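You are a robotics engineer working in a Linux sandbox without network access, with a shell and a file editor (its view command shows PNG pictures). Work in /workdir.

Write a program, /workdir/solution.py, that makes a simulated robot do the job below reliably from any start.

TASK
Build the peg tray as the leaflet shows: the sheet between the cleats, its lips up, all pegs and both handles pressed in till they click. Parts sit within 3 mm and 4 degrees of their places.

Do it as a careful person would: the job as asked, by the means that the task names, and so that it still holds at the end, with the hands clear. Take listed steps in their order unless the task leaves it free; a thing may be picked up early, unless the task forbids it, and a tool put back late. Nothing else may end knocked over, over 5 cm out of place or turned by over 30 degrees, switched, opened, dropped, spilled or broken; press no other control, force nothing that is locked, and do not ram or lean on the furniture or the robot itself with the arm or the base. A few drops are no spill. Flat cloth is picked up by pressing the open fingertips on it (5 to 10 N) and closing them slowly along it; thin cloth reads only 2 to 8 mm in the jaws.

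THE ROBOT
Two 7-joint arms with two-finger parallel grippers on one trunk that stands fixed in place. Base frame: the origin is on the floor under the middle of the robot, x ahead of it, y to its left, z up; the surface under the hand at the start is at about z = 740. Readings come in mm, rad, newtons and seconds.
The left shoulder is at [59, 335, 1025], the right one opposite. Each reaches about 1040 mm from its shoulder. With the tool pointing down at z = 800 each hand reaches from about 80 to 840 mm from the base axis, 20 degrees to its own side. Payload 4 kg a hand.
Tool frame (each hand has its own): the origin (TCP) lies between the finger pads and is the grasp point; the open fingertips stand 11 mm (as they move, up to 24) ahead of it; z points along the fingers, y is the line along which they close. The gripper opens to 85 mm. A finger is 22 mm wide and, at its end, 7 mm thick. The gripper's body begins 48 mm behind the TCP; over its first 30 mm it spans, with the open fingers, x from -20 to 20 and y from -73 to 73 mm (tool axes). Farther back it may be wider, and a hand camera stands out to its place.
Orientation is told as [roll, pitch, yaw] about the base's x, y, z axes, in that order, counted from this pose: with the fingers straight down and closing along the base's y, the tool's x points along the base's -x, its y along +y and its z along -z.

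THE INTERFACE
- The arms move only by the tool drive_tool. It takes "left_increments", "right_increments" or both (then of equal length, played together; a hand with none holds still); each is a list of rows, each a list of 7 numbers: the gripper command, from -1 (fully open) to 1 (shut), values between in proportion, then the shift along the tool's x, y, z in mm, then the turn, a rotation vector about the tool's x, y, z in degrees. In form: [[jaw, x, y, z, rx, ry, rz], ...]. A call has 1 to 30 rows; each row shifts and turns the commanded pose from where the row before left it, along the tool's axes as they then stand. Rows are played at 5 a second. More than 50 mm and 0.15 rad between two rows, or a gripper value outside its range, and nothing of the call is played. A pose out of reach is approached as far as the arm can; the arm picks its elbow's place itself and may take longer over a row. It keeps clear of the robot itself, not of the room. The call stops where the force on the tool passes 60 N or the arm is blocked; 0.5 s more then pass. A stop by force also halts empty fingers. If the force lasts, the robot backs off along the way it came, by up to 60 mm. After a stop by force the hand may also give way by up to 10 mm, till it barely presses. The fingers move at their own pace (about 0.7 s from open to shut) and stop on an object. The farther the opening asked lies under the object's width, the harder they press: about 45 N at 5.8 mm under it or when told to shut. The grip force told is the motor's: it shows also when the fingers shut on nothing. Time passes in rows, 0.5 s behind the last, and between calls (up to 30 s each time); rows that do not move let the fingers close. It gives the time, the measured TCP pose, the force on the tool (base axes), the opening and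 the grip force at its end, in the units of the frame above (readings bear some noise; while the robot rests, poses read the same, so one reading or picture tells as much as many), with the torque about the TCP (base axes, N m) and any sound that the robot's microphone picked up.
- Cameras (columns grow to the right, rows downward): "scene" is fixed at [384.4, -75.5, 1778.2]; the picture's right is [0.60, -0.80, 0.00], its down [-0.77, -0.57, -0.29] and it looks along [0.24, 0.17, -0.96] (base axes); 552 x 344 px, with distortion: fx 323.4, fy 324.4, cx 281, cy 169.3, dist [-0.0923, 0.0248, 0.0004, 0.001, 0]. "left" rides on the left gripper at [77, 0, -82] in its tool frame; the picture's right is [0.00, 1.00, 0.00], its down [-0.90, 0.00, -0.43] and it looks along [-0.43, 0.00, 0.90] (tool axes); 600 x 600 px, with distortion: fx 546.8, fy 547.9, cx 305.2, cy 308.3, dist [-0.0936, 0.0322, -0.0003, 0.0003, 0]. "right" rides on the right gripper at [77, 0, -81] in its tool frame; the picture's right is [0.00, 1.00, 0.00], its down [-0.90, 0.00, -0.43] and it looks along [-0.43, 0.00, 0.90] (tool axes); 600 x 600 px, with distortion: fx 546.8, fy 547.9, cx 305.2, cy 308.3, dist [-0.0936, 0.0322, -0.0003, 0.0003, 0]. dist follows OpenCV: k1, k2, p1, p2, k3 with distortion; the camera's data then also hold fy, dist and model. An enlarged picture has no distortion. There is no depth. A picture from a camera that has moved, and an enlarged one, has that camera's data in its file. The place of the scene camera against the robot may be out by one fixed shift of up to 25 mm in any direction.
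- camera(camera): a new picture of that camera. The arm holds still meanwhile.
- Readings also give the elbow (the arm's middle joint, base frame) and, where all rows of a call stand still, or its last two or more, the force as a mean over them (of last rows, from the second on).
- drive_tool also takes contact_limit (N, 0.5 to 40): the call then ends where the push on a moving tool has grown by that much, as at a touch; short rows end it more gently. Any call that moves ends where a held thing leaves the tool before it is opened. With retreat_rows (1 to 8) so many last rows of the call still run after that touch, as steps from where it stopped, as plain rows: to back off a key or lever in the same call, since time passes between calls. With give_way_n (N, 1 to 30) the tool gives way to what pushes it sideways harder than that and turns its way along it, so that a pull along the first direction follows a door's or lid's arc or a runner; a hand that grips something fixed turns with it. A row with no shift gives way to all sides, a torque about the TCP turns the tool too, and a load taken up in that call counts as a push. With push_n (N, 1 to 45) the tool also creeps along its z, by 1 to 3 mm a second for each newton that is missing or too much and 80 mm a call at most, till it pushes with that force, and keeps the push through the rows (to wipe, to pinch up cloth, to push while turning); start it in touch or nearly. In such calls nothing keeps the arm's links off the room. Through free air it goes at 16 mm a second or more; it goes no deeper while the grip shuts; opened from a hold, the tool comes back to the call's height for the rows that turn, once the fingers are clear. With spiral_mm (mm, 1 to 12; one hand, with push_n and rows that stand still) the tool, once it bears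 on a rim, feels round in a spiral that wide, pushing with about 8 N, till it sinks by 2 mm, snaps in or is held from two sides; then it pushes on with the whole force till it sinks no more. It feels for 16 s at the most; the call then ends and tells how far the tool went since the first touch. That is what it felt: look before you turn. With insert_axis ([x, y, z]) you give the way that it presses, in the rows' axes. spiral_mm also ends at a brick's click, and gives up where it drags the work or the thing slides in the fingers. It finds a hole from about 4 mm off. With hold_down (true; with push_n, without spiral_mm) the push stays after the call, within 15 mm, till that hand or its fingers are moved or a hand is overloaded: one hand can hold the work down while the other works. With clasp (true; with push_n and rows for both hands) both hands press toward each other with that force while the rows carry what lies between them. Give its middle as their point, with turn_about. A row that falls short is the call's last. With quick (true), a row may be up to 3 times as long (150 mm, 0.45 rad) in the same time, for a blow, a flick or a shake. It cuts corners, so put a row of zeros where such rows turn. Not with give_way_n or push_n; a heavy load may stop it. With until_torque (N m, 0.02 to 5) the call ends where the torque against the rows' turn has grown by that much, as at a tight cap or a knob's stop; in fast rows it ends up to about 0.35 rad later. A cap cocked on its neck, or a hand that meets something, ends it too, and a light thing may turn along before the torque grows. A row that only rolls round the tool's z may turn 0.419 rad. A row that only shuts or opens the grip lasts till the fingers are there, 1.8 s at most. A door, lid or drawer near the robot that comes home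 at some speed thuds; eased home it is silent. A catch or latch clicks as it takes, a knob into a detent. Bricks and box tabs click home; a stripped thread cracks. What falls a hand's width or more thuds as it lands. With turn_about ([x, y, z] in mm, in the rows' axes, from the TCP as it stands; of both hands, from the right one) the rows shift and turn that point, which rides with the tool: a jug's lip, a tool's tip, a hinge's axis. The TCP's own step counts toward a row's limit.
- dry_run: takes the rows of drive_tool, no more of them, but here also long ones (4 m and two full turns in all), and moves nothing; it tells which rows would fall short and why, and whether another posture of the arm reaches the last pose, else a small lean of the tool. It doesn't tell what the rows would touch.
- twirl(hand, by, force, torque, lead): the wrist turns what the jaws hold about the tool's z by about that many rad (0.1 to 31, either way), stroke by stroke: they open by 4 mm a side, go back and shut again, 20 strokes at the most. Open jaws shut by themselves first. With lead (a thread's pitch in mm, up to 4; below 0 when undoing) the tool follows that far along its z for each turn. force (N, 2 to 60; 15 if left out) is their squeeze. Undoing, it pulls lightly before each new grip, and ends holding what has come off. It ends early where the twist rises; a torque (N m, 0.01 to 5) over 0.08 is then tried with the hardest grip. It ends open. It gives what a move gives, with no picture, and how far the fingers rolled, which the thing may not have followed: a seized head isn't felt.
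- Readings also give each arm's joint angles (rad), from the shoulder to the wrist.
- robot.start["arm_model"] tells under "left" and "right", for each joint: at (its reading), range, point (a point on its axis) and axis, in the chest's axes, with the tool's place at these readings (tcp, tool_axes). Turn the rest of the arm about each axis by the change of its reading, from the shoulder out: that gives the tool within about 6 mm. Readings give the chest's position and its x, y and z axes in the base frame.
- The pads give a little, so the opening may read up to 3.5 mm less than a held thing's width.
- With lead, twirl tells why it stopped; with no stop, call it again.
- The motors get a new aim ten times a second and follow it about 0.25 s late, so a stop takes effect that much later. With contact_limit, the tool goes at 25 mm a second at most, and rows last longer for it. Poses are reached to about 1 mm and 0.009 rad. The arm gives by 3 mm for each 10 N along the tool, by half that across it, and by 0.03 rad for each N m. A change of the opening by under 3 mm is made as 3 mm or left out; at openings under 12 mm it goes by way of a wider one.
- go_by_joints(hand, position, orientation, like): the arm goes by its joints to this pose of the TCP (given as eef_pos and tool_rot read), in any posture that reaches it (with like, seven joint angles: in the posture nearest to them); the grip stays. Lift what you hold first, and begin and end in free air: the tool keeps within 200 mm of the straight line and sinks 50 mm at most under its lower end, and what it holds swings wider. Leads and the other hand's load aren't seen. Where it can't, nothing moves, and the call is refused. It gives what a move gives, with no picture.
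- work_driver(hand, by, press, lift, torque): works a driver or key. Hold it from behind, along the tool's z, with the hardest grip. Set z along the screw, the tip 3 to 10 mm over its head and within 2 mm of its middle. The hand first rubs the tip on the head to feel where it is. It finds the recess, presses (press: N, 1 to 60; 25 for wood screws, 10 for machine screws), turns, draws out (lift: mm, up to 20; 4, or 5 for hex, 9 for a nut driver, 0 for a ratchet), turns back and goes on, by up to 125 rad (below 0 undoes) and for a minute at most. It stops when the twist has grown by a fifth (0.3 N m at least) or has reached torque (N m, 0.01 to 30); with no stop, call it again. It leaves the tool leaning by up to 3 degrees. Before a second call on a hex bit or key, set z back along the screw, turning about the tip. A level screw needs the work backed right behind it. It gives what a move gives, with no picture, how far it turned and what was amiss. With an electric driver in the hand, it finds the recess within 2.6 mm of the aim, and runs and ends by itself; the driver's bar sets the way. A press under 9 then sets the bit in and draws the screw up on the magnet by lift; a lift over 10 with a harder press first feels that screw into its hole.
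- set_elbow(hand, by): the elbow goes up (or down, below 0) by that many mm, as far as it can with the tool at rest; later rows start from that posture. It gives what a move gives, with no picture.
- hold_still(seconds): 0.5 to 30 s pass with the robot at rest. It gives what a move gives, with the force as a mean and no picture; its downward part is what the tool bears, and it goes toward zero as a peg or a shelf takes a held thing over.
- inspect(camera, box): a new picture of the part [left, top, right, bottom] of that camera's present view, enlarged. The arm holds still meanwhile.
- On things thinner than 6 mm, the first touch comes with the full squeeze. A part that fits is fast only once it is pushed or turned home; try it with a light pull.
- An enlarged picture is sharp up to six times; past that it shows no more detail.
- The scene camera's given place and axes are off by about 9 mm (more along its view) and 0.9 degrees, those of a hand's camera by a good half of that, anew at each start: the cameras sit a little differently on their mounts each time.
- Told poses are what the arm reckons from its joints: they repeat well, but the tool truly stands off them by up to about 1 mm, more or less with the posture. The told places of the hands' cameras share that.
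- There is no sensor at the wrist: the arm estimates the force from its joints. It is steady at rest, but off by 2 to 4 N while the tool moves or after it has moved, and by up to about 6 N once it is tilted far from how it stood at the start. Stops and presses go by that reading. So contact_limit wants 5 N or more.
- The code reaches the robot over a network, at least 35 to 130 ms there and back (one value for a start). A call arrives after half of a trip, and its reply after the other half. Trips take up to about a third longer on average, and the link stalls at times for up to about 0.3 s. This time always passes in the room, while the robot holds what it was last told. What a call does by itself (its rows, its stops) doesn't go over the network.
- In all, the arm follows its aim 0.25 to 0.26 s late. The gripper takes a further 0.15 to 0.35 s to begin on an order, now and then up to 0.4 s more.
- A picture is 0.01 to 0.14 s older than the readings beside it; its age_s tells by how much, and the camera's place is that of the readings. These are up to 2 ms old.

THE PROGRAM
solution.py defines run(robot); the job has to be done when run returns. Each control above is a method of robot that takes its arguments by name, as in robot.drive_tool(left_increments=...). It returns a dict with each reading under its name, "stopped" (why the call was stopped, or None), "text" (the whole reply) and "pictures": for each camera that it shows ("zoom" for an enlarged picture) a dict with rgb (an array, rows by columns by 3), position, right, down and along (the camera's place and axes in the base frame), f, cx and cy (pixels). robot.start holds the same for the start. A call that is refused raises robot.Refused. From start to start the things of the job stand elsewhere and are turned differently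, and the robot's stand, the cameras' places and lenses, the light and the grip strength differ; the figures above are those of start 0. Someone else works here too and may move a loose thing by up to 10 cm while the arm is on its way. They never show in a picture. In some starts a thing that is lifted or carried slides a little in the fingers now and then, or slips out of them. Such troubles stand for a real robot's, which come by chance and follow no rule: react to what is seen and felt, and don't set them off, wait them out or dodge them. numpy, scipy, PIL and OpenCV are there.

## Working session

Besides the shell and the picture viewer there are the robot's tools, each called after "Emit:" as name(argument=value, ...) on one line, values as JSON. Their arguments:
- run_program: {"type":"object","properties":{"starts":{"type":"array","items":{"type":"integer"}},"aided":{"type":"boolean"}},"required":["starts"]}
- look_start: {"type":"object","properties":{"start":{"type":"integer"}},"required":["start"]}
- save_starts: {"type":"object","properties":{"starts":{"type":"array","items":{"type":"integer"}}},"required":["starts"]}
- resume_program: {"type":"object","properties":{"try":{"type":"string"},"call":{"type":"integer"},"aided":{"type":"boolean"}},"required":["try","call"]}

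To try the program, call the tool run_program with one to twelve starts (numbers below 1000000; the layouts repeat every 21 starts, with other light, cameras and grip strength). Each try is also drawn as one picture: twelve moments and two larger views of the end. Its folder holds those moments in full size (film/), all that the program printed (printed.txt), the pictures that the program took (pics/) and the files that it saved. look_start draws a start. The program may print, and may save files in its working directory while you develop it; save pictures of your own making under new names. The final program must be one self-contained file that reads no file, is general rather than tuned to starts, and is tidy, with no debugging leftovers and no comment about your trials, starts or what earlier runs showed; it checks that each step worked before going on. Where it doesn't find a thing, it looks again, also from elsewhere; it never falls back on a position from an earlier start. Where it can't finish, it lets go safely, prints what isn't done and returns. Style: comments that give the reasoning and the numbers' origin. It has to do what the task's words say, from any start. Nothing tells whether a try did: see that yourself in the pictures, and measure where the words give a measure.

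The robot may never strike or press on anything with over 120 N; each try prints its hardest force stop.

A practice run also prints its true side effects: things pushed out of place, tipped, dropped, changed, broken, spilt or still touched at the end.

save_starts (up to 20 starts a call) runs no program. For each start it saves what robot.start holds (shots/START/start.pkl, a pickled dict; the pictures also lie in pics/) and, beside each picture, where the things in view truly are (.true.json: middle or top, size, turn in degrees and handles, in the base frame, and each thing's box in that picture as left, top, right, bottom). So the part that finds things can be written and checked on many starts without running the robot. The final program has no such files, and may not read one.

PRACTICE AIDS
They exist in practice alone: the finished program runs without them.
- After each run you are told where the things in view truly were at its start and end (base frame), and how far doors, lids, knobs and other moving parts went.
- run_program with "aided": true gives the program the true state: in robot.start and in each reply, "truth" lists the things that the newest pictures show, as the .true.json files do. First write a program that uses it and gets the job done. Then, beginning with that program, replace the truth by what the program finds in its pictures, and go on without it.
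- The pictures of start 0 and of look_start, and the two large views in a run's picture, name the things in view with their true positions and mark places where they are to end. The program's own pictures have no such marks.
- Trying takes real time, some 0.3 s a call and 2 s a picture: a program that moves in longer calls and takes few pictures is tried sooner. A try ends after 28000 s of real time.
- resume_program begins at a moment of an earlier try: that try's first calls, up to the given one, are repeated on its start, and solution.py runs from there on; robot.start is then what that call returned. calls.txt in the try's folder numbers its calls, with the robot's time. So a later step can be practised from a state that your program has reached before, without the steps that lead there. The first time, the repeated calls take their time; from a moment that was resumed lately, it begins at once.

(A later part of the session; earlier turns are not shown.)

```bash
mkdir -p /workdir/dev; cd /workdir; cat > dev/base.py <<'EOF'
import numpy as np, cv2, pickle
from scipy.spatial.transform import Rotation as Rot
R0=np.diag([-1.,1,-1])
def rpy2R(r): return Rot.from_euler('xyz',r).as_matrix()@R0
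def down(yaw=0,pitch=0,roll=0): return Rot.from_euler('z',yaw,degrees=True).as_matrix()@Rot.from_euler('xy',[roll,pitch],degrees=True).as_matrix()@R0
class Bot:
    def __init__(s,robot):
        s.r=robot; s.last=robot.start; s.jaw={'left':-1,'right':-1}; s.n=0
    def pose(s,h): return np.array(s.last[h+'_eef_pos'],float),rpy2R(s.last[h+'_tool_rot'])
    def rows(s,h,p,R,step=40,astep=0.14,frm=None):
        p0,Ra=frm if frm is not None else s.pose(h)
        rv=Rot.from_matrix(Ra.T@R).as_rotvec()
        n=int(max(1,np.ceil(np.linalg.norm(p-p0)/step),np.ceil(np.linalg.norm(rv)/astep)))
        out=[];Rc=Ra
        for i in range(n):
            out.append([s.jaw[h],*(Rc.T@(p-p0)/n),*np.degrees(rv/n)])
            Rc=Rc@Rot.from_rotvec(rv/n).as_matrix()
        return [[float(x) for x in r] for r in out]
    def drive(s,h,rows,**k):
        for i in range(0,len(rows),30):
            s.last=s.r.drive_tool(**{h+'_increments':rows[i:i+30]},**k)
            if s.last['stopped']: break
        return s.last
    def move(s,h,p,R=None,step=40,**k):
        p=np.array(p,float)
        if R is None: R=s.pose(h)[1]
        r=s.drive(h,s.rows(h,p,R,step),**k)
        s.show(h,'move %s'%np.round(p,1))
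        return r
    def grip(s,h,mm):
        s.jaw[h]=float(np.clip(1-2*mm/85,-1,1))
        r=s.drive(h,[[s.jaw[h],0,0,0,0,0,0]]); s.show(h,'grip %s'%mm); return r
    def show(s,h,t=''):
        r=s.last
        print(t,'|',h,r['time_s'],r[h+'_eef_pos'],r[h+'_tool_rot'],'F',r[h+'_contact_force'],'M',r[h+'_moment'],'o',r[h+'_opening'],r[h+'_grasp_force'],r['stopped'],[l for l in r['text'].split('\n') if not l.startswith(('left_','right_','chest','time_s'))])
    def pic(s,c,name=None,box=None):
        r=s.r.inspect(camera=c,box=box) if box else s.r.camera(camera=c)
        p=r['pictures']['zoom' if box else c]
        if name:
            pickle.dump((p,{k:v for k,v in s.last.items() if k!='pictures'},r.get('truth')),open(name+'.pkl','wb'))
        return p
EOF
cat dev/base.py > solution.py; cat >> solution.py <<'EOF'
def run(robot):
    b=Bot(robot)
    print([k for k in robot.start])
    r=b.move('left',[640,200,1050],down(0,-35))
    print(r['text'],list(r['pictures']), list(r))
    p=b.pic('left','leaf')
    r=robot.camera(camera='left'); print(r['text'],list(r))
    for bx in ([0,0,300,300],[300,0,600,300],[0,200,300,500],[300,200,600,500]):
        b.pic('left',None,bx)
    b.move('left',[560,534,1000],down(0,0))
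    b.pic('left','sheet1')
    b.move('left',[700,534,1000],down(0,25))
    b.pic('left','sheet2')
    b.move('right',[560,-100,900],down(0,0))
    b.pic('right','pegs')
    b.move('right',[700,-100,900],down(0,0))
    b.pic('right','handles')
    b.move('right',[740,-200,880],down(90,0))
    b.pic('right','handles2')
    b.move('right',[690,187,1000],down(0,25))
    b.pic('right','board')
    b.pic('scene','scene')
EOF
```

```text
(no output)
```

Emit:
run_program(starts=[0], aided=true)

```text
start 0: the program ran to its end; ended at 15 s after 20 calls; force stops 0; side effects: none; picture: runs/002_start0/film.png
truly, at the start (base frame, mm): tray board middle [682.0, 187.0, 750.0], turned -110.0 degrees; facing sheet middle [685.0, 534.0, 749.0], turned 174.0 degrees; locating peg middle [555.0, -52.0, 761.0], turned -90.0 degrees; locating peg middle [555.0, -100.0, 761.0], turned -90.0 degrees; locating peg middle [555.0, -148.0, 761.0], turned -90.0 degrees; locating peg middle [605.0, -52.0, 761.0], turned -90.0 degrees; locating peg middle [605.0, -100.0, 761.0], turned -90.0 degrees; locating peg middle [605.0, -148.0, 761.0], turned -90.0 degrees; carrying handle middle [740.0, -65.0, 775.0], turned -90.0 degrees; carrying handle middle [740.0, -135.0, 775.0], turned -90.0 degrees
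truly, at the end (base frame, mm): tray board middle [682.0, 187.0, 750.0], turned -110.0 degrees; facing sheet middle [685.0, 534.0, 749.0], turned 174.0 degrees; locating peg middle [555.0, -52.0, 761.0], turned -90.0 degrees; locating peg middle [555.0, -100.0, 761.0], turned -90.0 degrees; locating peg middle [555.0, -148.0, 761.0], turned -90.0 degrees; locating peg middle [605.0, -52.0, 761.0], turned -90.0 degrees; locating peg middle [605.0, -100.0, 761.0], turned -90.0 degrees; locating peg middle [605.0, -148.0, 761.0], turned -90.0 degrees; carrying handle middle [740.0, -65.0, 775.0], turned -90.0 degrees; carrying handle middle [740.0, -135.0, 775.0], turned -90.0 degrees; leaflet middle [993.0, 166.0, 873.0], turned -100.0 degrees
, -0.06, 0.0]
right_opening: 85.1
right_grasp_force: 0.1
right_joint angles: [-0.454, 0.567, -1.168, 1.417, 0.52, 1.491, 2.447]
right_elbow: [255.2, -434.8, 1383.0]
left joints allow a turn about the tool's z of: [1.047, -6.283]
chest position: [-0.0, 0.0, 1024.8]
chest axes: [[1.0, 0.0, 0.0], [0.0, 1.0, 0.0], [0.0, 0.0, 1.0]] [] ['stopped', 'text', 'time_s', 'left_eef_pos', 'left_tool_rot', 'left_contact_force', 'left_moment', 'left_opening', 'left_grasp_force', 'left_joint angles', 'left_elbow', 'right_eef_pos', 'right_tool_rot', 'right_contact_force', 'right_moment', 'right_opening', 'right_grasp_force', 'right_joint angles', 'right_elbow', "left joints allow a turn about the tool's z of", 'chest position', 'chest axes', 'truth', 'pictures']
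taken ['stopped', 'text', 'taken', 'truth', 'pictures']
move [ 560.  534. 1000.] | left 5.0 [559.5, 535.5, 1000.1] [-0.002, -0.002, 0.001] F [2.4, -1.7, -0.1] M [0.17, 0.46, 0.08] o 85.1 0.0 None ["left joints allow a turn about the tool's z of: [0.0, -6.283]"]
move [ 700.  534. 1000.] | left 6.6 [612.2, 534.3, 999.7] [0.002, 0.16, 0.0] F [0.1, -1.5, 0.2] M [0.23, -0.03, -0.03] o 85.1 0.0 None ['left hand out of reach, approached as far as the arm can: row 2 (row 2: joint 6, 7 at its end (1 is at the shoulder); short by 18.0 mm and 0.052 rad)', "left joints allow a turn about the tool's z of: [0.0, -6.283]"]
move [ 560. -100.  900.] | right 9.3 [561.1, -100.2, 900.6] [0.0, -0.001, -0.001] F [-1.3, 0.6, 0.3] M [-0.15, -0.12, -0.01] o 85.1 0.1 None ["right joints allow a turn about the tool's z of: [6.283, -1.047]"]
move [ 700. -100.  900.] | right 10.8 [699.1, -99.7, 898.9] [0.002, 0.004, 0.0] F [-1.2, 0.5, 0.0] M [-0.1, -0.29, 0.09] o 85.1 0.1 None ["right joints allow a turn about the tool's z of: [5.934, -0.524]"]
move [ 740. -200.  880.] | right 13.5 [713.5, -135.1, 893.0] [0.002, 0.002, 0.543] F [0.1, 0.7, 0.5] M [-0.07, 0.05, -0.02] o 85.1 0.0 None ['right hand out of reach, approached as far as the arm can: row 5 (row 5: joint 7 at its end (1 is at the shoulder); short by 7.0 mm and 0.105 rad)', "right joints allow a turn about the tool's z of: [6.109, 0.0]"]
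move [ 690.  187. 1000.] | right 14.8 [710.4, -114.3, 900.6] [0.002, 0.022, 0.51] F [0.0, -0.8, 0.3] M [0.18, -0.16, -0.07] o 85.1 0.0 None ['right hand out of reach, approached as far as the arm can: row 1 (row 1: joint 7 at its end (1 is at the shoulder); short by 16.0 mm and 0.035 rad)', "right joints allow a turn about the tool's z of: [6.109, 0.0]"]
```

```bash
cd /workdir/runs/002_start0; ls . pics film; cat calls.txt | cut -c1-200; head -30 printed.txt
```

```text
.:
board.pkl
calls.txt
film
film.png
handles.pkl
handles2.pkl
leaf.pkl
pegs.pkl
pics
printed.txt
scene.pkl
sheet1.pkl
sheet2.pkl
solution.py

film:
00_0s.png
01_0s.png
02_5s.png
03_5s.png
04_5s.png
05_11s.png
06_11s.png
07_15s.png
08_15s.png
09_15s.png
10_15s.png
11_15s.png

pics:
000_left.json
000_left.png
000_right.json
000_right.png
000_scene.json
000_scene.png
002_left.json
002_left.png
003_left.json
003_left.png
004_zoom.json
004_zoom.png
005_zoom.json
005_zoom.png
006_zoom.json
006_zoom.png
007_zoom.json
007_zoom.png
009_left.json
009_left.png
012_left.json
012_left.png
014_right.json
014_right.png
017_right.json
017_right.png
019_right.json
019_right.png
021_right.json
021_right.png
022_scene.json
022_scene.png
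1 1.8 s drive_tool
2 1.9 s camera
3 2.0 s camera
4 2.1 s inspect
5 2.2 s inspect
6 2.4 s inspect
7 2.5 s inspect
8 5.0 s drive_tool
9 5.1 s camera
10 6.6 s drive_tool
11 6.7 s camera
12 9.3 s drive_tool
13 9.4 s camera
14 10.8 s drive_tool
15 10.9 s camera
16 13.5 s drive_tool
17 13.6 s camera
18 14.8 s drive_tool
19 14.9 s camera
20 15.1 s camera
['stopped', 'text', 'time_s', 'left_eef_pos', 'left_tool_rot', 'left_contact_force', 'left_moment', 'left_opening', 'left_grasp_force', 'left_joint angles', 'left_elbow', 'right_eef_pos', 'right_tool_rot', 'right_contact_force', 'right_moment', 'right_opening', 'right_grasp_force', 'right_joint angles', 'right_elbow', 'chest position', 'chest axes', 'truth', 'pictures', 'arm_model']
move [ 640.  200. 1050.] | left 1.8 [639.9, 199.3, 1049.9] [0.0, -0.611, -0.002] F [1.6, -1.1, -0.2] M [0.14, 0.2, 0.09] o 85.1 0.1 None ["left joints allow a turn about the tool's z of: [1.047, -6.283]"]
time_s: 1.8
left_eef_pos: [639.9, 199.3, 1049.9]
left_tool_rot: [0.0, -0.611, -0.002]
left_contact_force: [1.6, -1.1, -0.2]
left_moment: [0.14, 0.2, 0.09]
left_opening: 85.1
left_grasp_force: 0.1
left_joint angles: [-0.204, 0.417, -0.738, 1.625, 0.784, 0.75, 2.265]
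left_elbow: [221.0, 370.9, 1411.0]
right_eef_pos: [492.8, -230.2, 1051.6]
right_tool_rot: [0.0, -0.001, -0.001]
right_contact_force: [-0.6, 0.1, -0.3]
right_moment: [-0.05, -0.06, 0.0]
right_opening: 85.1
right_grasp_force: 0.1
right_joint angles: [-0.454, 0.567, -1.168, 1.417, 0.52, 1.491, 2.447]
right_elbow: [255.2, -434.8, 1383.0]
left joints allow a turn about the tool's z of: [1.047, -6.283]
chest position: [-0.0, 0.0, 1024.8]
chest axes: [[1.0, 0.0, 0.0], [0.0, 1.0, 0.0], [0.0, 0.0, 1.0]] [] ['stopped', 'text', 'time_s', 'left_eef_pos', 'left_tool_rot', 'left_contact_force', 'left_moment', 'left_opening', 'left_grasp_force', 'left_joint angles', 'left_elbow', 'right_eef_pos', 'right_tool_rot', 'right_contact_force', 'right_moment', 'right_opening', 'right_grasp_force', 'right_joint angles', 'right_elbow', "left joints allow a turn about the tool's z of", 'chest position', 'chest axes', 'truth', 'pictures']
taken ['stopped', 'text', 'taken', 'truth', 'pictures']
move [ 560.  534. 1000.] | left 5.0 [559.5, 535.5, 1000.1] [-0.002, -0.002, 0.001] F [2.4, -1.7, -0.1] M [0.17, 0.46, 0.08] o 85.1 0.0 None ["left joints allow a turn about the tool's z of: [0.0, -6.283]"]
move [ 700.  534. 1000.] | left 6.6 [612.2, 534.3, 999.7] [0.002, 0.16, 0.0] F [0.1, -1.5, 0.2] M [0.23, -0.03, -0.03] o 85.1 0.0 None ['left hand out of reach, approached as far as the arm can: row 2 (row 2: joint 6, 7 at its end (1 is at the shoulder); short by 18.0 mm and 0.052 rad)', "left joints allow a turn about the tool's z of: [0.0, -6.283]"]
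move [ 560. -100.  900.] | right 9.3 [561.1, -100.2, 900.6] [0.0, -0.001, -0.001] F [-1.3, 0.6, 0.3] M [-0.15, -0.12, -0.01] o 85.1 0.1 None ["right joints allow a turn about the tool's z of: [6.283, -1.047]"]
move [ 700. -100.  900.] | right 10.8 [699.1, -99.7, 898.9] [0.002, 0.004, 0.0] F [-1.2, 0.5, 0.0] M [-0.1, -0.29, 0.09] o 85.1 0.1 None ["right joints allow a turn about the tool's z of: [5.934, -0.524]"]
move [ 740. -200.  880.] | right 13.5 [713.5, -135.1, 893.0] [0.002, 0.002, 0.543] F [0.1, 0.7, 0.5] M [-0.07, 0.05, -0.02] o 85.1 0.0 None ['right hand out of reach, approached as far as the arm can: row 5 (row 5: joint 7 at its end (1 is at the shoulder); short by 7.0 mm and 0.105 rad)', "right joints allow a turn about the tool's z of: [6.109, 0.0]"]
move [ 690.  187. 1000.] | right 14.8 [710.4, -114.3, 900.6] [0.002, 0.022, 0.51] F [0.0, -0.8, 0.3] M [0.18, -0.16, -0.07] o 85.1 0.0 None ['right hand out of reach, approached as far as the arm can: row 1 (row 1: joint 7 at its end (1 is at the shoulder); short by 16.0 mm and 0.035 rad)', "right joints allow a turn about the tool's z of: [6.109, 0.0]"]
```

View /workdir/runs/002_start0/film.png

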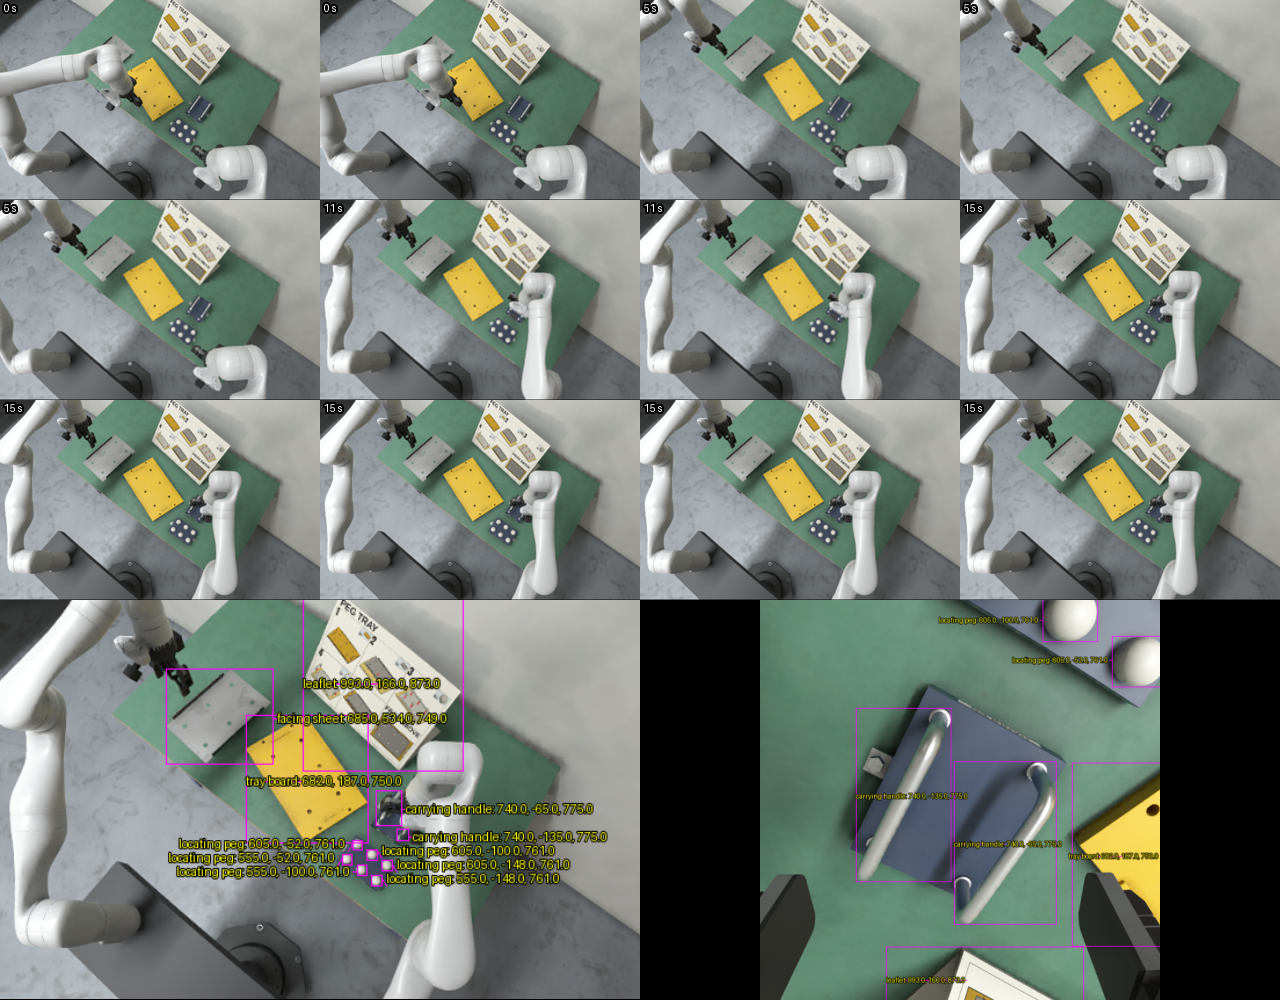

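```bash
cd /workdir; cat > dev/mont.py <<'EOF'
import sys
from PIL import Image
out=sys.argv[1]; cols=int(sys.argv[2]); fs=sys.argv[3:]
ims=[Image.open(f).convert('RGB') for f in fs]
w=max(i.width for i in ims);h=max(i.height for i in ims)
rows=(len(ims)+cols-1)//cols
m=Image.new('RGB',(w*cols,h*rows))
for k,i in enumerate(ims): m.paste(i,((k%cols)*w,(k//cols)*h))
m.save(out); print(m.size)
EOF
cd runs/002_start0/pics; python3 ../../../dev/mont.py /tmp/a.png 2 004_zoom.png 005_zoom.png 006_zoom.png 007_zoom.png; python3 ../../../dev/mont.py /tmp/b.png 3 002_left.png 009_left.png 012_left.png 014_right.png 017_right.png 019_right.png; cat 004_zoom.json
```

```text
(1200, 1200)
(1800, 1200)
{"position": [531.0, 200.0, 1071.9], "right": [0.0001, 1.0, -0.0031], "down": [0.4922, 0.0027, 0.8705], "along": [0.8705, -0.0016, -0.4922], "f": 1038.1, "cx": 609.8, "cy": 614.9, "age_s": 0.048}
```

View /tmp/a.png

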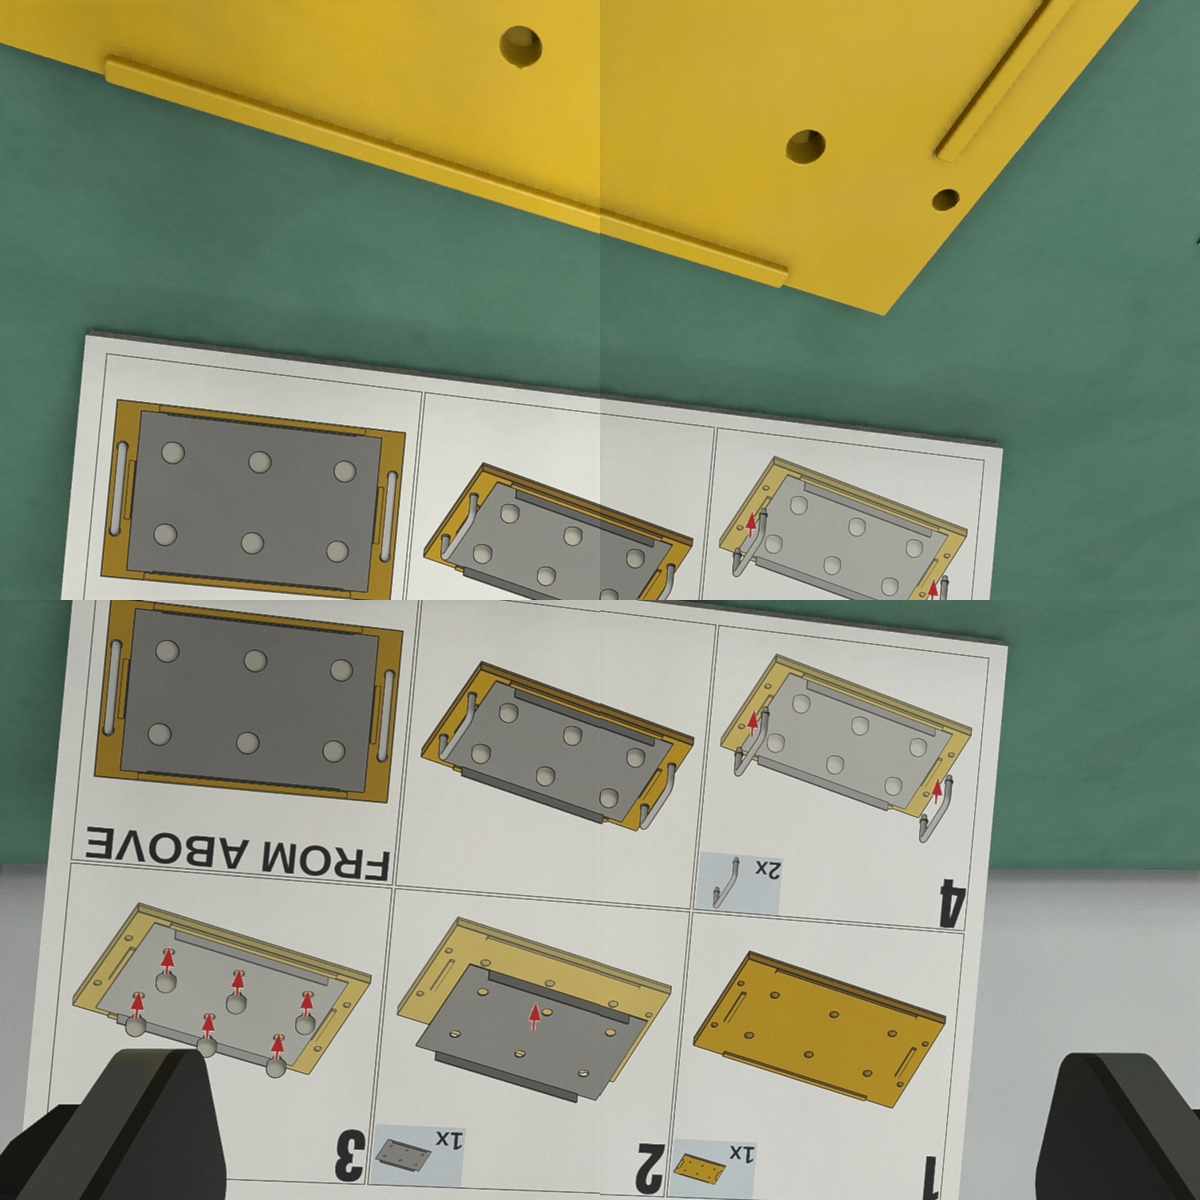

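View /tmp/b.png

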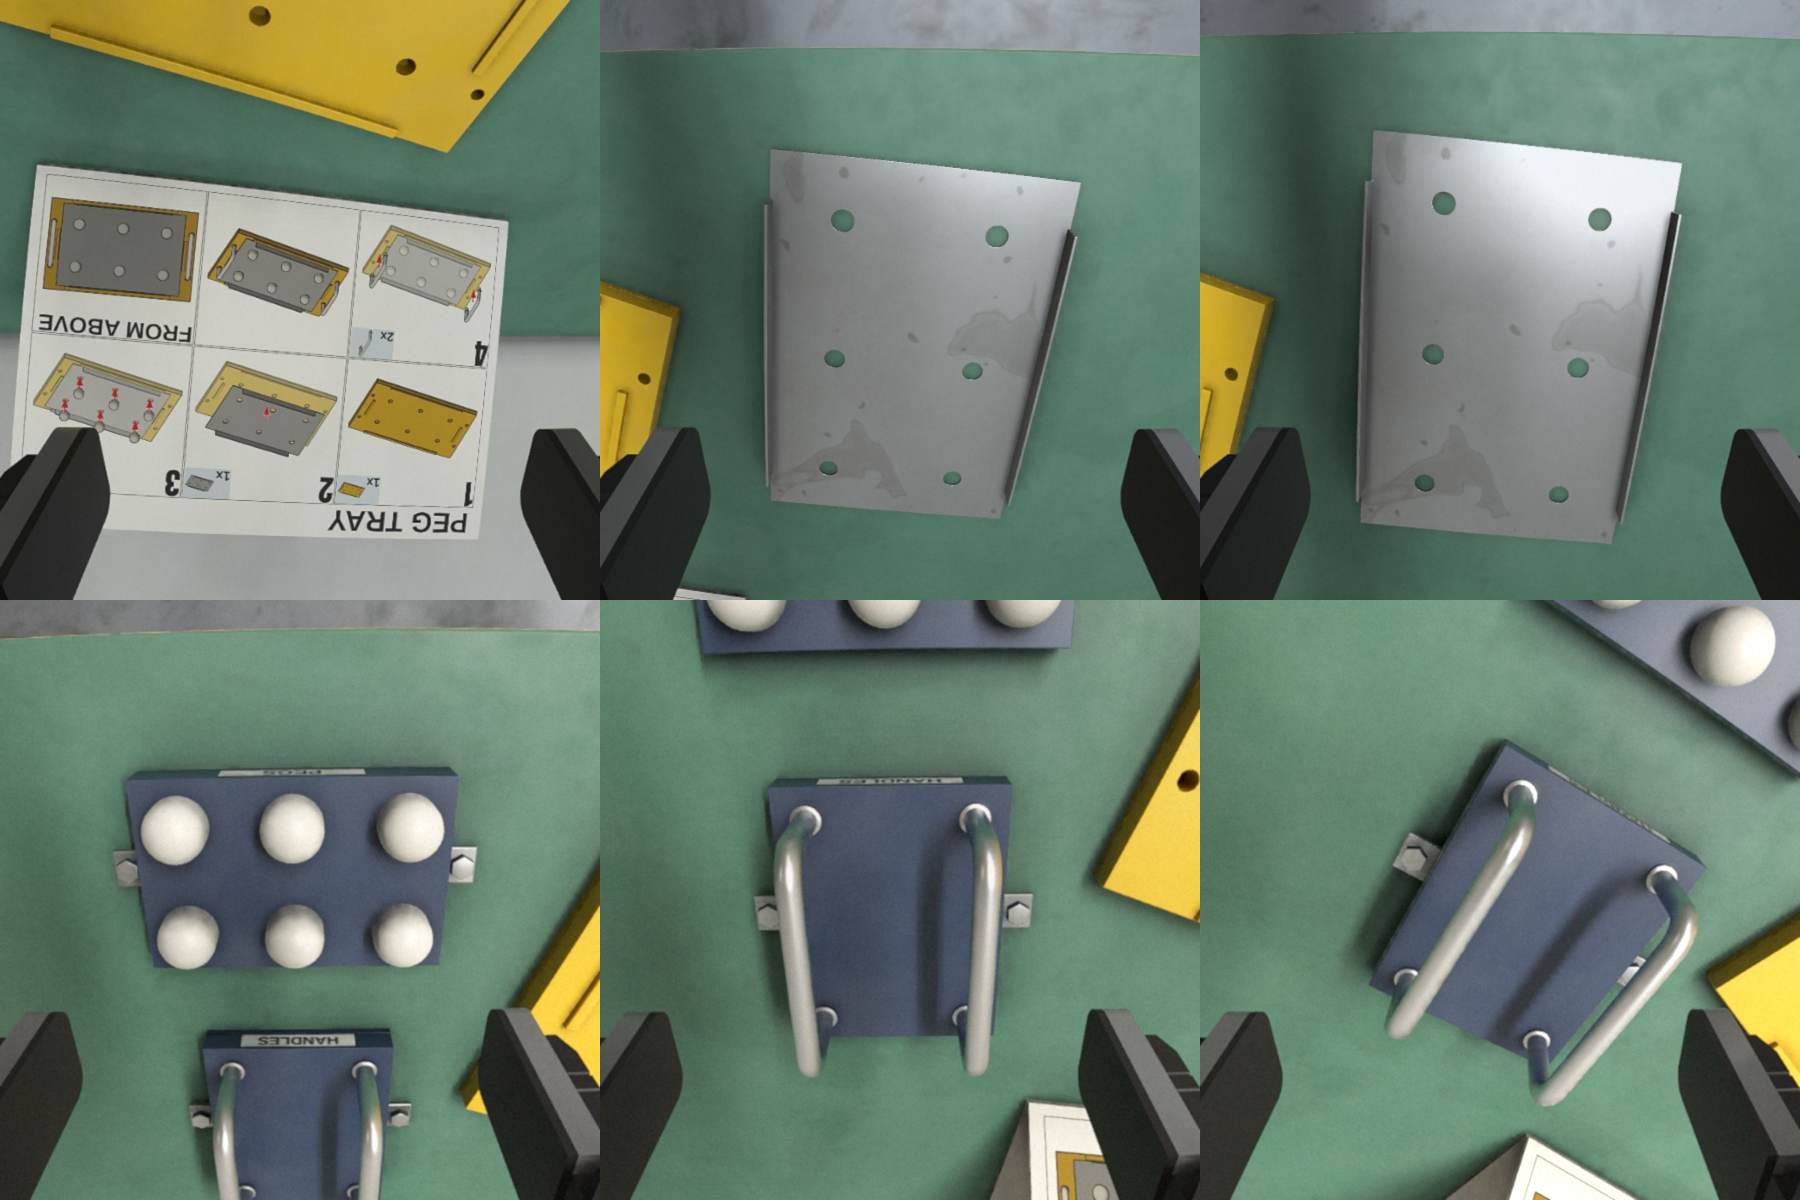

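```bash
cd /workdir; cat > dev/base.py <<'EOF'
import numpy as np, cv2, pickle
from scipy.spatial.transform import Rotation as Rot
R0=np.diag([-1.,1,-1])
SH={'left':np.array([59.,335,1025]),'right':np.array([59.,-335,1025])}
def wrap(a): return (a+np.pi)%(2*np.pi)-np.pi
def Rz(a): return Rot.from_rotvec([0,0,a]).as_matrix()
def rpy2R(r): return Rot.from_euler('xyz',r).as_matrix()@R0
def compose(yaw,lean): return Rot.from_rotvec([lean[0],lean[1],0]).as_matrix()@Rz(yaw)@R0
def split(R):
    z=R[:,2]; ax=np.cross([0,0,-1],z); s=np.linalg.norm(ax)
    lean=ax/s*np.arctan2(s,-z[2]) if s>1e-9 else np.zeros(3)
    M=Rot.from_rotvec(-lean).as_matrix()@R@R0
    return np.arctan2(M[1,0],M[0,0]),lean[:2]
def ori(yaw,pitch=0,roll=0):
    "yaw deg; pitch>0 brings the camera up"
    return Rz(np.radians(yaw))@Rot.from_euler('xy',[roll,pitch],degrees=True).as_matrix()@R0
def az(h,p,R):
    w=p-310*R[:,2]-SH[h]; return np.arctan2(w[1],w[0])
class Bot:
    def __init__(s,robot):
        s.r=robot; s.last=robot.start; s.jaw={h:(-1 if robot.start[h+'_opening']>80 else 1) for h in SH}; s.n=0
    def pose(s,h): return np.array(s.last[h+'_eef_pos'],float),rpy2R(s.last[h+'_tool_rot'])
    def rows(s,h,p,R,step=45,astep=0.14,frm=None):
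        p0,Ra=frm if frm is not None else s.pose(h)
        y0,l0=split(Ra); y1,l1=split(R)
        a0=az(h,p0,Ra); a1=az(h,p,R)
        j7=s.last[h+'_joint angles'][6]*(-1 if h=='left' else 1)
        t0=j7+wrap(y0-a0-np.pi-j7); t1=wrap(y1-a1-np.pi)
        dy=(a1+t1)-(a0+t0)
        if abs(wrap(dy))<0.1: dy=wrap(dy)
        n=int(max(1,np.ceil(np.linalg.norm(p-p0)/step),np.ceil(np.hypot(dy,np.linalg.norm(l1-l0))*1.03/astep)))
        out=[];Rc=Ra
        for i in range(1,n+1):
            Rn=compose(y0+dy*i/n,l0+(l1-l0)*i/n)
            out.append([s.jaw[h],*(Rc.T@(p-p0)/n),*np.degrees(Rot.from_matrix(Rc.T@Rn).as_rotvec())])
            Rc=Rn
        return [[float(x) for x in r] for r in out]
    def drive(s,h,rows,**k):
        for i in range(0,len(rows),30):
            s.last=s.r.drive_tool(**{h+'_increments':rows[i:i+30]},**k)
            if s.last['stopped']: break
        return s.last
    def move(s,h,p,R=None,step=45,**k):
        p=np.array(p,float)
        if R is None: R=s.pose(h)[1]
        r=s.drive(h,s.rows(h,p,R,step),**k)
        s.show(h,'move %s'%np.round(p,1))
        return r
    def shift(s,h,d,n=1,**k):
        R=s.pose(h)[1]
        r=s.drive(h,[[s.jaw[h],*map(float,R.T@np.array(d,float)/n),0,0,0]]*n,**k)
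        s.show(h,'shift %s'%np.round(d,1)); return r
    def grip(s,h,mm):
        s.jaw[h]=float(np.clip(1-2*mm/85,-1,1))
        r=s.drive(h,[[s.jaw[h],0,0,0,0,0,0]]); s.show(h,'grip %s'%mm); return r
    def show(s,h,t=''):
        r=s.last
        print(t,'|',h[0],r['time_s'],r[h+'_eef_pos'],r[h+'_tool_rot'],'F',r[h+'_contact_force'],'M',r[h+'_moment'],'o',r[h+'_opening'],r[h+'_grasp_force'],r['stopped'] or '',[l for l in r['text'].split('\n') if not l.startswith(('left_','right_','chest','time_s')) and 'joints allow' not in l] or '')
    def pic(s,c,name=None,box=None):
        r=s.r.inspect(camera=c,box=box) if box else s.r.camera(camera=c)
        p=r['pictures']['zoom' if box else c]
        if name:
            pickle.dump((p,{k:v for k,v in s.last.items() if k!='pictures'},r.get('truth')),open(name+'.pkl','wb'))
        return p
    def view(s,h,target,dist,yaw,pitch,roll=0):
        R=ori(yaw,pitch,roll)
        cam=np.array(target,float)-dist*(R@np.array([-0.43,0,0.903]))
        return s.move(h,cam-R@np.array([77,0,-82.]),R)
EOF
cat dev/base.py > solution.py; cat >> solution.py <<'EOF'
def run(robot):
    b=Bot(robot)
    h='left'
    for d in ([0,0,0],[0.5,0,0],[0.5,0,0],[0.5,0,0],[0.5,0,0],[0,0,0],[-2,0,0],[0,0,0],[0,2,0],[0,0,0],[0,-20,0],[0,0,0],[0,0,0]):
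        b.shift(h,d)
    B=[682,187,755]
    k=0
    for a in [(380,0,0),(380,60,10),(380,110,25),(380,165,25),(300,165,45),(380,220,25),(380,270,0,-20)]:
        b.view(h,B,*a); b.pic(h,'Lb%d'%k); k+=1; print(b.last[h+'_joint angles'],b.last[h+'_elbow'])
    S=[685,534,741]
    k=0
    for a in [(350,270,10),(330,195,25),(330,195,45),(330,100,10)]:
        b.view(h,S,*a); b.pic(h,'Ls%d'%k); k+=1; print(b.last[h+'_joint angles'],b.last[h+'_elbow'])
    b.view(h,[575,450,750],200,30,-20); b.pic(h,'Llip'); b.pic(h,'Llipz',[200,200,400,400])
    b.move(h,[450,500,1000],ori(60))
    h='right'
    P=[660,-100,760]
    k=0
    for a in [(330,-20,0),(330,-90,10),(300,-160,25),(250,-160,45),(330,-240,10)]:
        b.view(h,P,*a); b.pic(h,'Rp%d'%k); k+=1; print(b.last[h+'_joint angles'],b.last[h+'_elbow'])
    b.move(h,[600,-250,950],ori(-90))
    b.view(h,[740,-135,780],230,-90+180,-25); b.pic(h,'Rh')
    b.view(h,[555,-148,768],230,90,-35); b.pic(h,'Rpeg');b.pic(h,'Rpegz',[200,200,400,400])
EOF
```

```text
(no output)
```

Emit:
run_program(starts=[0], aided=true)

```text
start 0: the program ran to its end; ended at 67 s after 55 calls; force stops 0; side effects: none; picture: runs/003_start0/film.png
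truly, at the start (base frame, mm): tray board middle [682.0, 187.0, 750.0], turned -110.0 degrees; facing sheet middle [685.0, 534.0, 749.0], turned 174.0 degrees; locating peg middle [555.0, -52.0, 761.0], turned -90.0 degrees; locating peg middle [555.0, -100.0, 761.0], turned -90.0 degrees; locating peg middle [555.0, -148.0, 761.0], turned -90.0 degrees; locating peg middle [605.0, -52.0, 761.0], turned -90.0 degrees; locating peg middle [605.0, -100.0, 761.0], turned -90.0 degrees; locating peg middle [605.0, -148.0, 761.0], turned -90.0 degrees; carrying handle middle [740.0, -65.0, 775.0], turned -90.0 degrees; carrying handle middle [740.0, -135.0, 775.0], turned -90.0 degrees
truly, at the end (base frame, mm): tray board middle [682.0, 187.0, 750.0], turned -110.0 degrees; facing sheet middle [685.0, 534.0, 749.0], turned 174.0 degrees; locating peg middle [555.0, -52.0, 761.0], turned -90.0 degrees; locating peg middle [555.0, -100.0, 761.0], turned -90.0 degrees; locating peg middle [555.0, -148.0, 761.0], turned -90.0 degrees; locating peg middle [605.0, -52.0, 761.0], turned -90.0 degrees; locating peg middle [605.0, -100.0, 761.0], turned -90.0 degrees; locating peg middle [605.0, -148.0, 761.0], turned -90.0 degrees; carrying handle middle [740.0, -65.0, 775.0], turned -90.0 degrees; carrying handle middle [740.0, -135.0, 775.0], turned -90.0 degrees
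0.003, 0.173, -1.572] F [0.2, -1.5, 1.1] M [0.24, 0.13, -0.17] o 85.1 0.1  
[-0.103, 0.969, 0.689, 0.604, -0.4, 1.599, -1.082] [406.0, 372.8, 1260.0]
move [653.6 525.6 964.2] | l 32.2 [653.7, 526.7, 963.9] [-0.002, 0.435, -2.882] F [2.4, -0.1, 0.6] M [0.07, 0.36, 0.05] o 85.1 0.0  
[-0.134, 0.543, 0.321, 1.513, -0.33, 0.695, 0.325] [275.9, 365.1, 1384.2]
move [581.8 506.3 939.6] | l 34.1 [581.3, 507.6, 939.2] [-0.002, 0.789, -2.88] F [-0.6, 0.7, -0.1] M [0.05, -0.06, -0.07] o 85.1 0.0  
[-0.747, 0.424, -0.482, 2.154, -0.524, -0.216, 0.679] [181.0, 450.0, 1409.0]
move [689.6 508.  965. ] | l 37.6 [689.9, 507.4, 964.8] [0.007, 0.173, 1.743] F [1.3, -1.1, 0.2] M [0.09, 0.13, 0.04] o 85.1 0.1  
[-0.396, 0.99, -0.162, 0.55, -0.035, 1.637, 1.7] [382.0, 469.9, 1257.0]
move [538.5 428.9 839.6] | l 40.4 [538.4, 427.4, 838.8] [-0.002, -0.354, 0.522] F [1.1, -0.1, 0.6] M [-0.02, 0.22, 0.04] o 85.1 0.0  
move [ 450.  500. 1000.] | l 42.2 [450.5, 500.0, 999.5] [-0.003, 0.005, 1.049] F [1.9, -1.9, -1.7] M [0.42, 0.26, -0.11] o 85.1 0.0  
move [599.  -77.8 976. ] | r 43.8 [599.2, -77.6, 976.1] [-0.008, 0.0, -0.355] F [-1.2, -0.5, 1.1] M [0.05, -0.2, -0.01] o 85.1 0.1  
[0.113, 0.887, -0.869, 0.953, 0.639, 1.538, 2.002] [382.1, -300.9, 1295.1]
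move [660.  -73.6 984. ] | r 46.5 [659.9, -73.5, 984.6] [0.005, 0.18, -1.564] F [-0.9, 0.6, -0.8] M [-0.12, -0.12, -0.12] o 85.1 0.1  
[0.108, 0.937, -0.709, 0.735, 0.403, 1.499, 1.021] [395.9, -301.0, 1277.0]
move [ 629.3 -111.2  953.2] | r 49.2 [629.8, -110.5, 953.0] [-0.004, 0.438, -2.794] F [0.2, 2.1, 0.5] M [-0.02, 0.17, 0.0] o 85.1 0.2  
[0.152, 0.543, -0.333, 1.573, 0.323, 0.632, -0.276] [274.0, -303.0, 1386.1]
move [ 584.7 -127.4  883.2] | r 51.0 [584.4, -128.2, 883.3] [0.004, 0.782, -2.787] F [-0.3, 0.1, 0.7] M [0.19, 0.07, 0.05] o 85.1 0.1  
[0.63, 0.541, 0.344, 2.19, 0.377, -0.379, -0.459] [240.0, -205.9, 1385.0]
move [ 673.2 -122.9  984. ] | r 54.4 [672.5, -122.7, 983.8] [0.002, 0.175, 2.093] F [-0.9, 0.1, 0.1] M [-0.02, -0.02, 0.0] o 85.1 0.2  
[0.478, 0.88, 0.22, 0.709, 0.003, 1.534, -1.388] [350.9, -184.9, 1292.1]
move [ 600. -250.  950.] | r 59.2 [600.3, -250.1, 949.3] [0.002, 0.003, -1.573] F [-0.6, 2.2, 0.4] M [-0.24, -0.01, -0.02] o 85.1 0.0  
move [ 740.  -208.   884.7] | r 64.6 [740.1, -208.0, 885.3] [-0.002, -0.44, 1.569] F [-1.4, 0.9, -0.5] M [-0.14, -0.25, -0.25] o 85.1 0.1  
move [ 555.  -238.   858.4] | r 66.6 [554.9, -238.7, 859.2] [0.0, -0.609, 1.566] F [0.7, 1.9, -0.3] M [0.01, 0.01, -0.05] o 85.1 0.0
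```

```bash
cd /workdir/runs/003_start0; head -28 printed.txt | cut -c1-150; cd pics; ls *.png | tr '\n' ' '; cd ..; cat > ../../dev/pk2png.py <<'EOF'
import sys,pickle
from PIL import Image
out=sys.argv[1]; cols=int(sys.argv[2]); fs=sys.argv[3:]
ims=[Image.fromarray(pickle.load(open(f,'rb'))[0]['rgb']) for f in fs]
w=max(i.width for i in ims);h=max(i.height for i in ims)
rows=(len(ims)+cols-1)//cols
m=Image.new('RGB',(w*cols,h*rows))
for k,i in enumerate(ims): m.paste(i,((k%cols)*w,(k//cols)*h))
m.save(out); print(m.size)
EOF
python3 ../../dev/pk2png.py /tmp/a.png 3 Lb1.pkl Lb3.pkl Lb4.pkl Ls1.pkl Ls2.pkl Rp2.pkl;  python3 ../../dev/pk2png.py /tmp/b.png 3 Llip.pkl Llipz.pkl Rh.pkl Rpeg.pkl Rpegz.pkl Rp3.pkl
```

```text
shift [0 0 0] | l 1.3 [514.3, 173.9, 1005.1] [0.0, 0.0, 0.0] F [0.0, 0.0, 0.0] M [0.01, 0.0, 0.0] o 85.1 0.0  
shift [0.5 0.  0. ] | l 2.1 [514.3, 174.0, 1005.1] [0.0, 0.0, 0.0] F [0.1, 0.0, 0.0] M [0.01, 0.01, 0.0] o 85.1 0.0  
shift [0.5 0.  0. ] | l 2.9 [515.8, 174.0, 1005.1] [0.0, 0.0, 0.0] F [0.8, 0.6, 0.6] M [-0.15, 0.16, -0.05] o 85.1 0.1  
shift [0.5 0.  0. ] | l 3.7 [515.7, 174.0, 1005.1] [0.0, 0.0, 0.0] F [0.8, 0.6, 0.7] M [-0.16, 0.16, -0.04] o 85.1 0.0  
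shift [0.5 0.  0. ] | l 4.5 [515.7, 174.0, 1005.1] [0.0, 0.0, 0.0] F [0.8, 0.7, 0.7] M [-0.18, 0.16, -0.05] o 85.1 0.1  
shift [0 0 0] | l 5.3 [516.9, 174.6, 1004.9] [0.0, 0.0, 0.0] F [1.1, -0.5, 0.3] M [-0.01, 0.32, -0.02] o 85.1 0.0  
shift [-2  0  0] | l 6.1 [514.4, 174.2, 1004.9] [0.0, 0.0, 0.0] F [1.6, 0.0, 0.2] M [0.09, 0.3, -0.09] o 85.1 0.1  
shift [0 0 0] | l 6.9 [514.6, 174.2, 1005.0] [0.0, 0.0, 0.0] F [1.7, -0.1, 0.1] M [0.09, 0.31, -0.09] o 85.1 0.1  
shift [0 2 0] | l 7.7 [514.9, 176.1, 1004.9] [0.0, 0.0, -0.002] F [1.4, -0.7, 0.2] M [0.2, 0.25, -0.04] o 85.1 0.1  
shift [0 0 0] | l 8.4 [514.9, 176.1, 1005.1] [0.0, 0.0, 0.0] F [1.4, -0.8, 0.3] M [0.21, 0.25, -0.05] o 85.1 0.0  
shift [  0 -20   0] | l 9.2 [514.4, 156.0, 1004.9] [0.002, 0.002, 0.0] F [1.5, -0.8, -1.4] M [0.23, 0.14, -0.09] o 85.1 0.0  
shift [0 0 0] | l 10.0 [514.4, 156.1, 1004.9] [0.0, 0.0, 0.0] F [1.3, -0.7, -1.4] M [0.23, 0.15, -0.09] o 85.1 0.0  
shift [0 0 0] | l 10.8 [514.4, 156.0, 1005.0] [0.0, 0.0, -0.002] F [1.2, -0.7, -1.4] M [0.24, 0.14, -0.08] o 85.1 0.0  
move [ 595.6  187.  1016.1] | l 11.8 [595.2, 186.7, 1016.4] [-0.004, 0.005, -0.001] F [1.4, -2.6, -0.1] M [0.31, 0.19, -0.06] o 85.1 0.0  
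[-0.101, 0.738, -0.805, 1.068, 0.501, 1.52, 2.56] [337.9, 365.2, 1339.0]
move [ 662.1  152.6 1027.2] | l 14.2 [662.4, 153.2, 1027.2] [-0.002, 0.171, 1.054] F [-0.8, -1.6, -2.2] M [0.08, -0.17, -0.08] o 85.1 0.1  
[0.077, 0.953, -0.585, 0.499, 0.302, 1.778, 1.705] [400.1, 309.8, 1272.0]
move [ 671.   217.1 1028.2] | l 16.4 [671.5, 218.0, 1028.2] [0.0, 0.436, 1.916] F [1.7, -1.2, -1.5] M [0.03, 0.08, -0.21] o 85.1 0.1  
[-0.284, 0.724, -0.578, 1.058, -0.016, 1.237, 1.098] [323.0, 414.1, 1342.2]
move [ 651.   195.3 1028.2] | l 18.7 [651.4, 195.2, 1028.4] [-0.002, 0.441, 2.88] F [1.0, -2.4, -0.5] M [0.35, 0.01, -0.02] o 85.1 0.0  
[0.091, 0.442, -0.187, 1.454, 0.098, 0.813, -0.031] [239.0, 319.1, 1406.0]
move [588.5 212.1 925.3] | l 20.6 [587.2, 211.5, 925.9] [0.005, 0.782, 2.88] F [1.4, -1.2, 0.8] M [0.13, 0.27, 0.06] o 85.1 0.1  
[0.12, 0.393, -0.08, 2.204, 0.127, -0.236, -0.056] [220.1, 315.9, 1414.1]
move [ 657.4  166.4 1028.2] | l 23.1 [657.9, 166.2, 1028.1] [-0.007, 0.438, -2.443] F [0.9, -1.9, 0.3] M [0.22, 0.02, 0.09] o 85.1 0.0  
[0.815, 0.693, 0.726, 1.138, -0.08, 1.192, -0.953] [252.0, 137.1, 1346.0]
move [ 771.3  273.4 1000.4] | l 25.2 [714.0, 219.1, 1014.1] [-0.059, 0.131, -2.014] F [0.8, -1.1, -0.3] M [0.06, 0.04, 0.02] o 85.1 0.0  ['left hand o
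[0.274, 1.096, 0.606, 0.143, -0.417, 1.948, -1.262] [424.1, 234.8, 1214.0]
move [685.  565.7 984.3] | l 28.6 [686.2, 564.5, 985.0] [-0.003, 0.173, -1.572] F [0.2, -1.5, 1.1] M [0.24, 0.13, -0.17] o 85.1 0.1  
000_left.png 000_right.png 000_scene.png 017_left.png 019_left.png 022_left.png 024_left.png 026_left.png 029_left.png 031_left.png 034_left.png 036_left.png 039_left.png 041_left.png 044_left.png 045_zoom.png 048_right.png 051_right.png 053_right.png 055_right.png 058_right.png 062_right.png 064_right.png 065_zoom.png (1800, 1200)
(1800, 1200)
```

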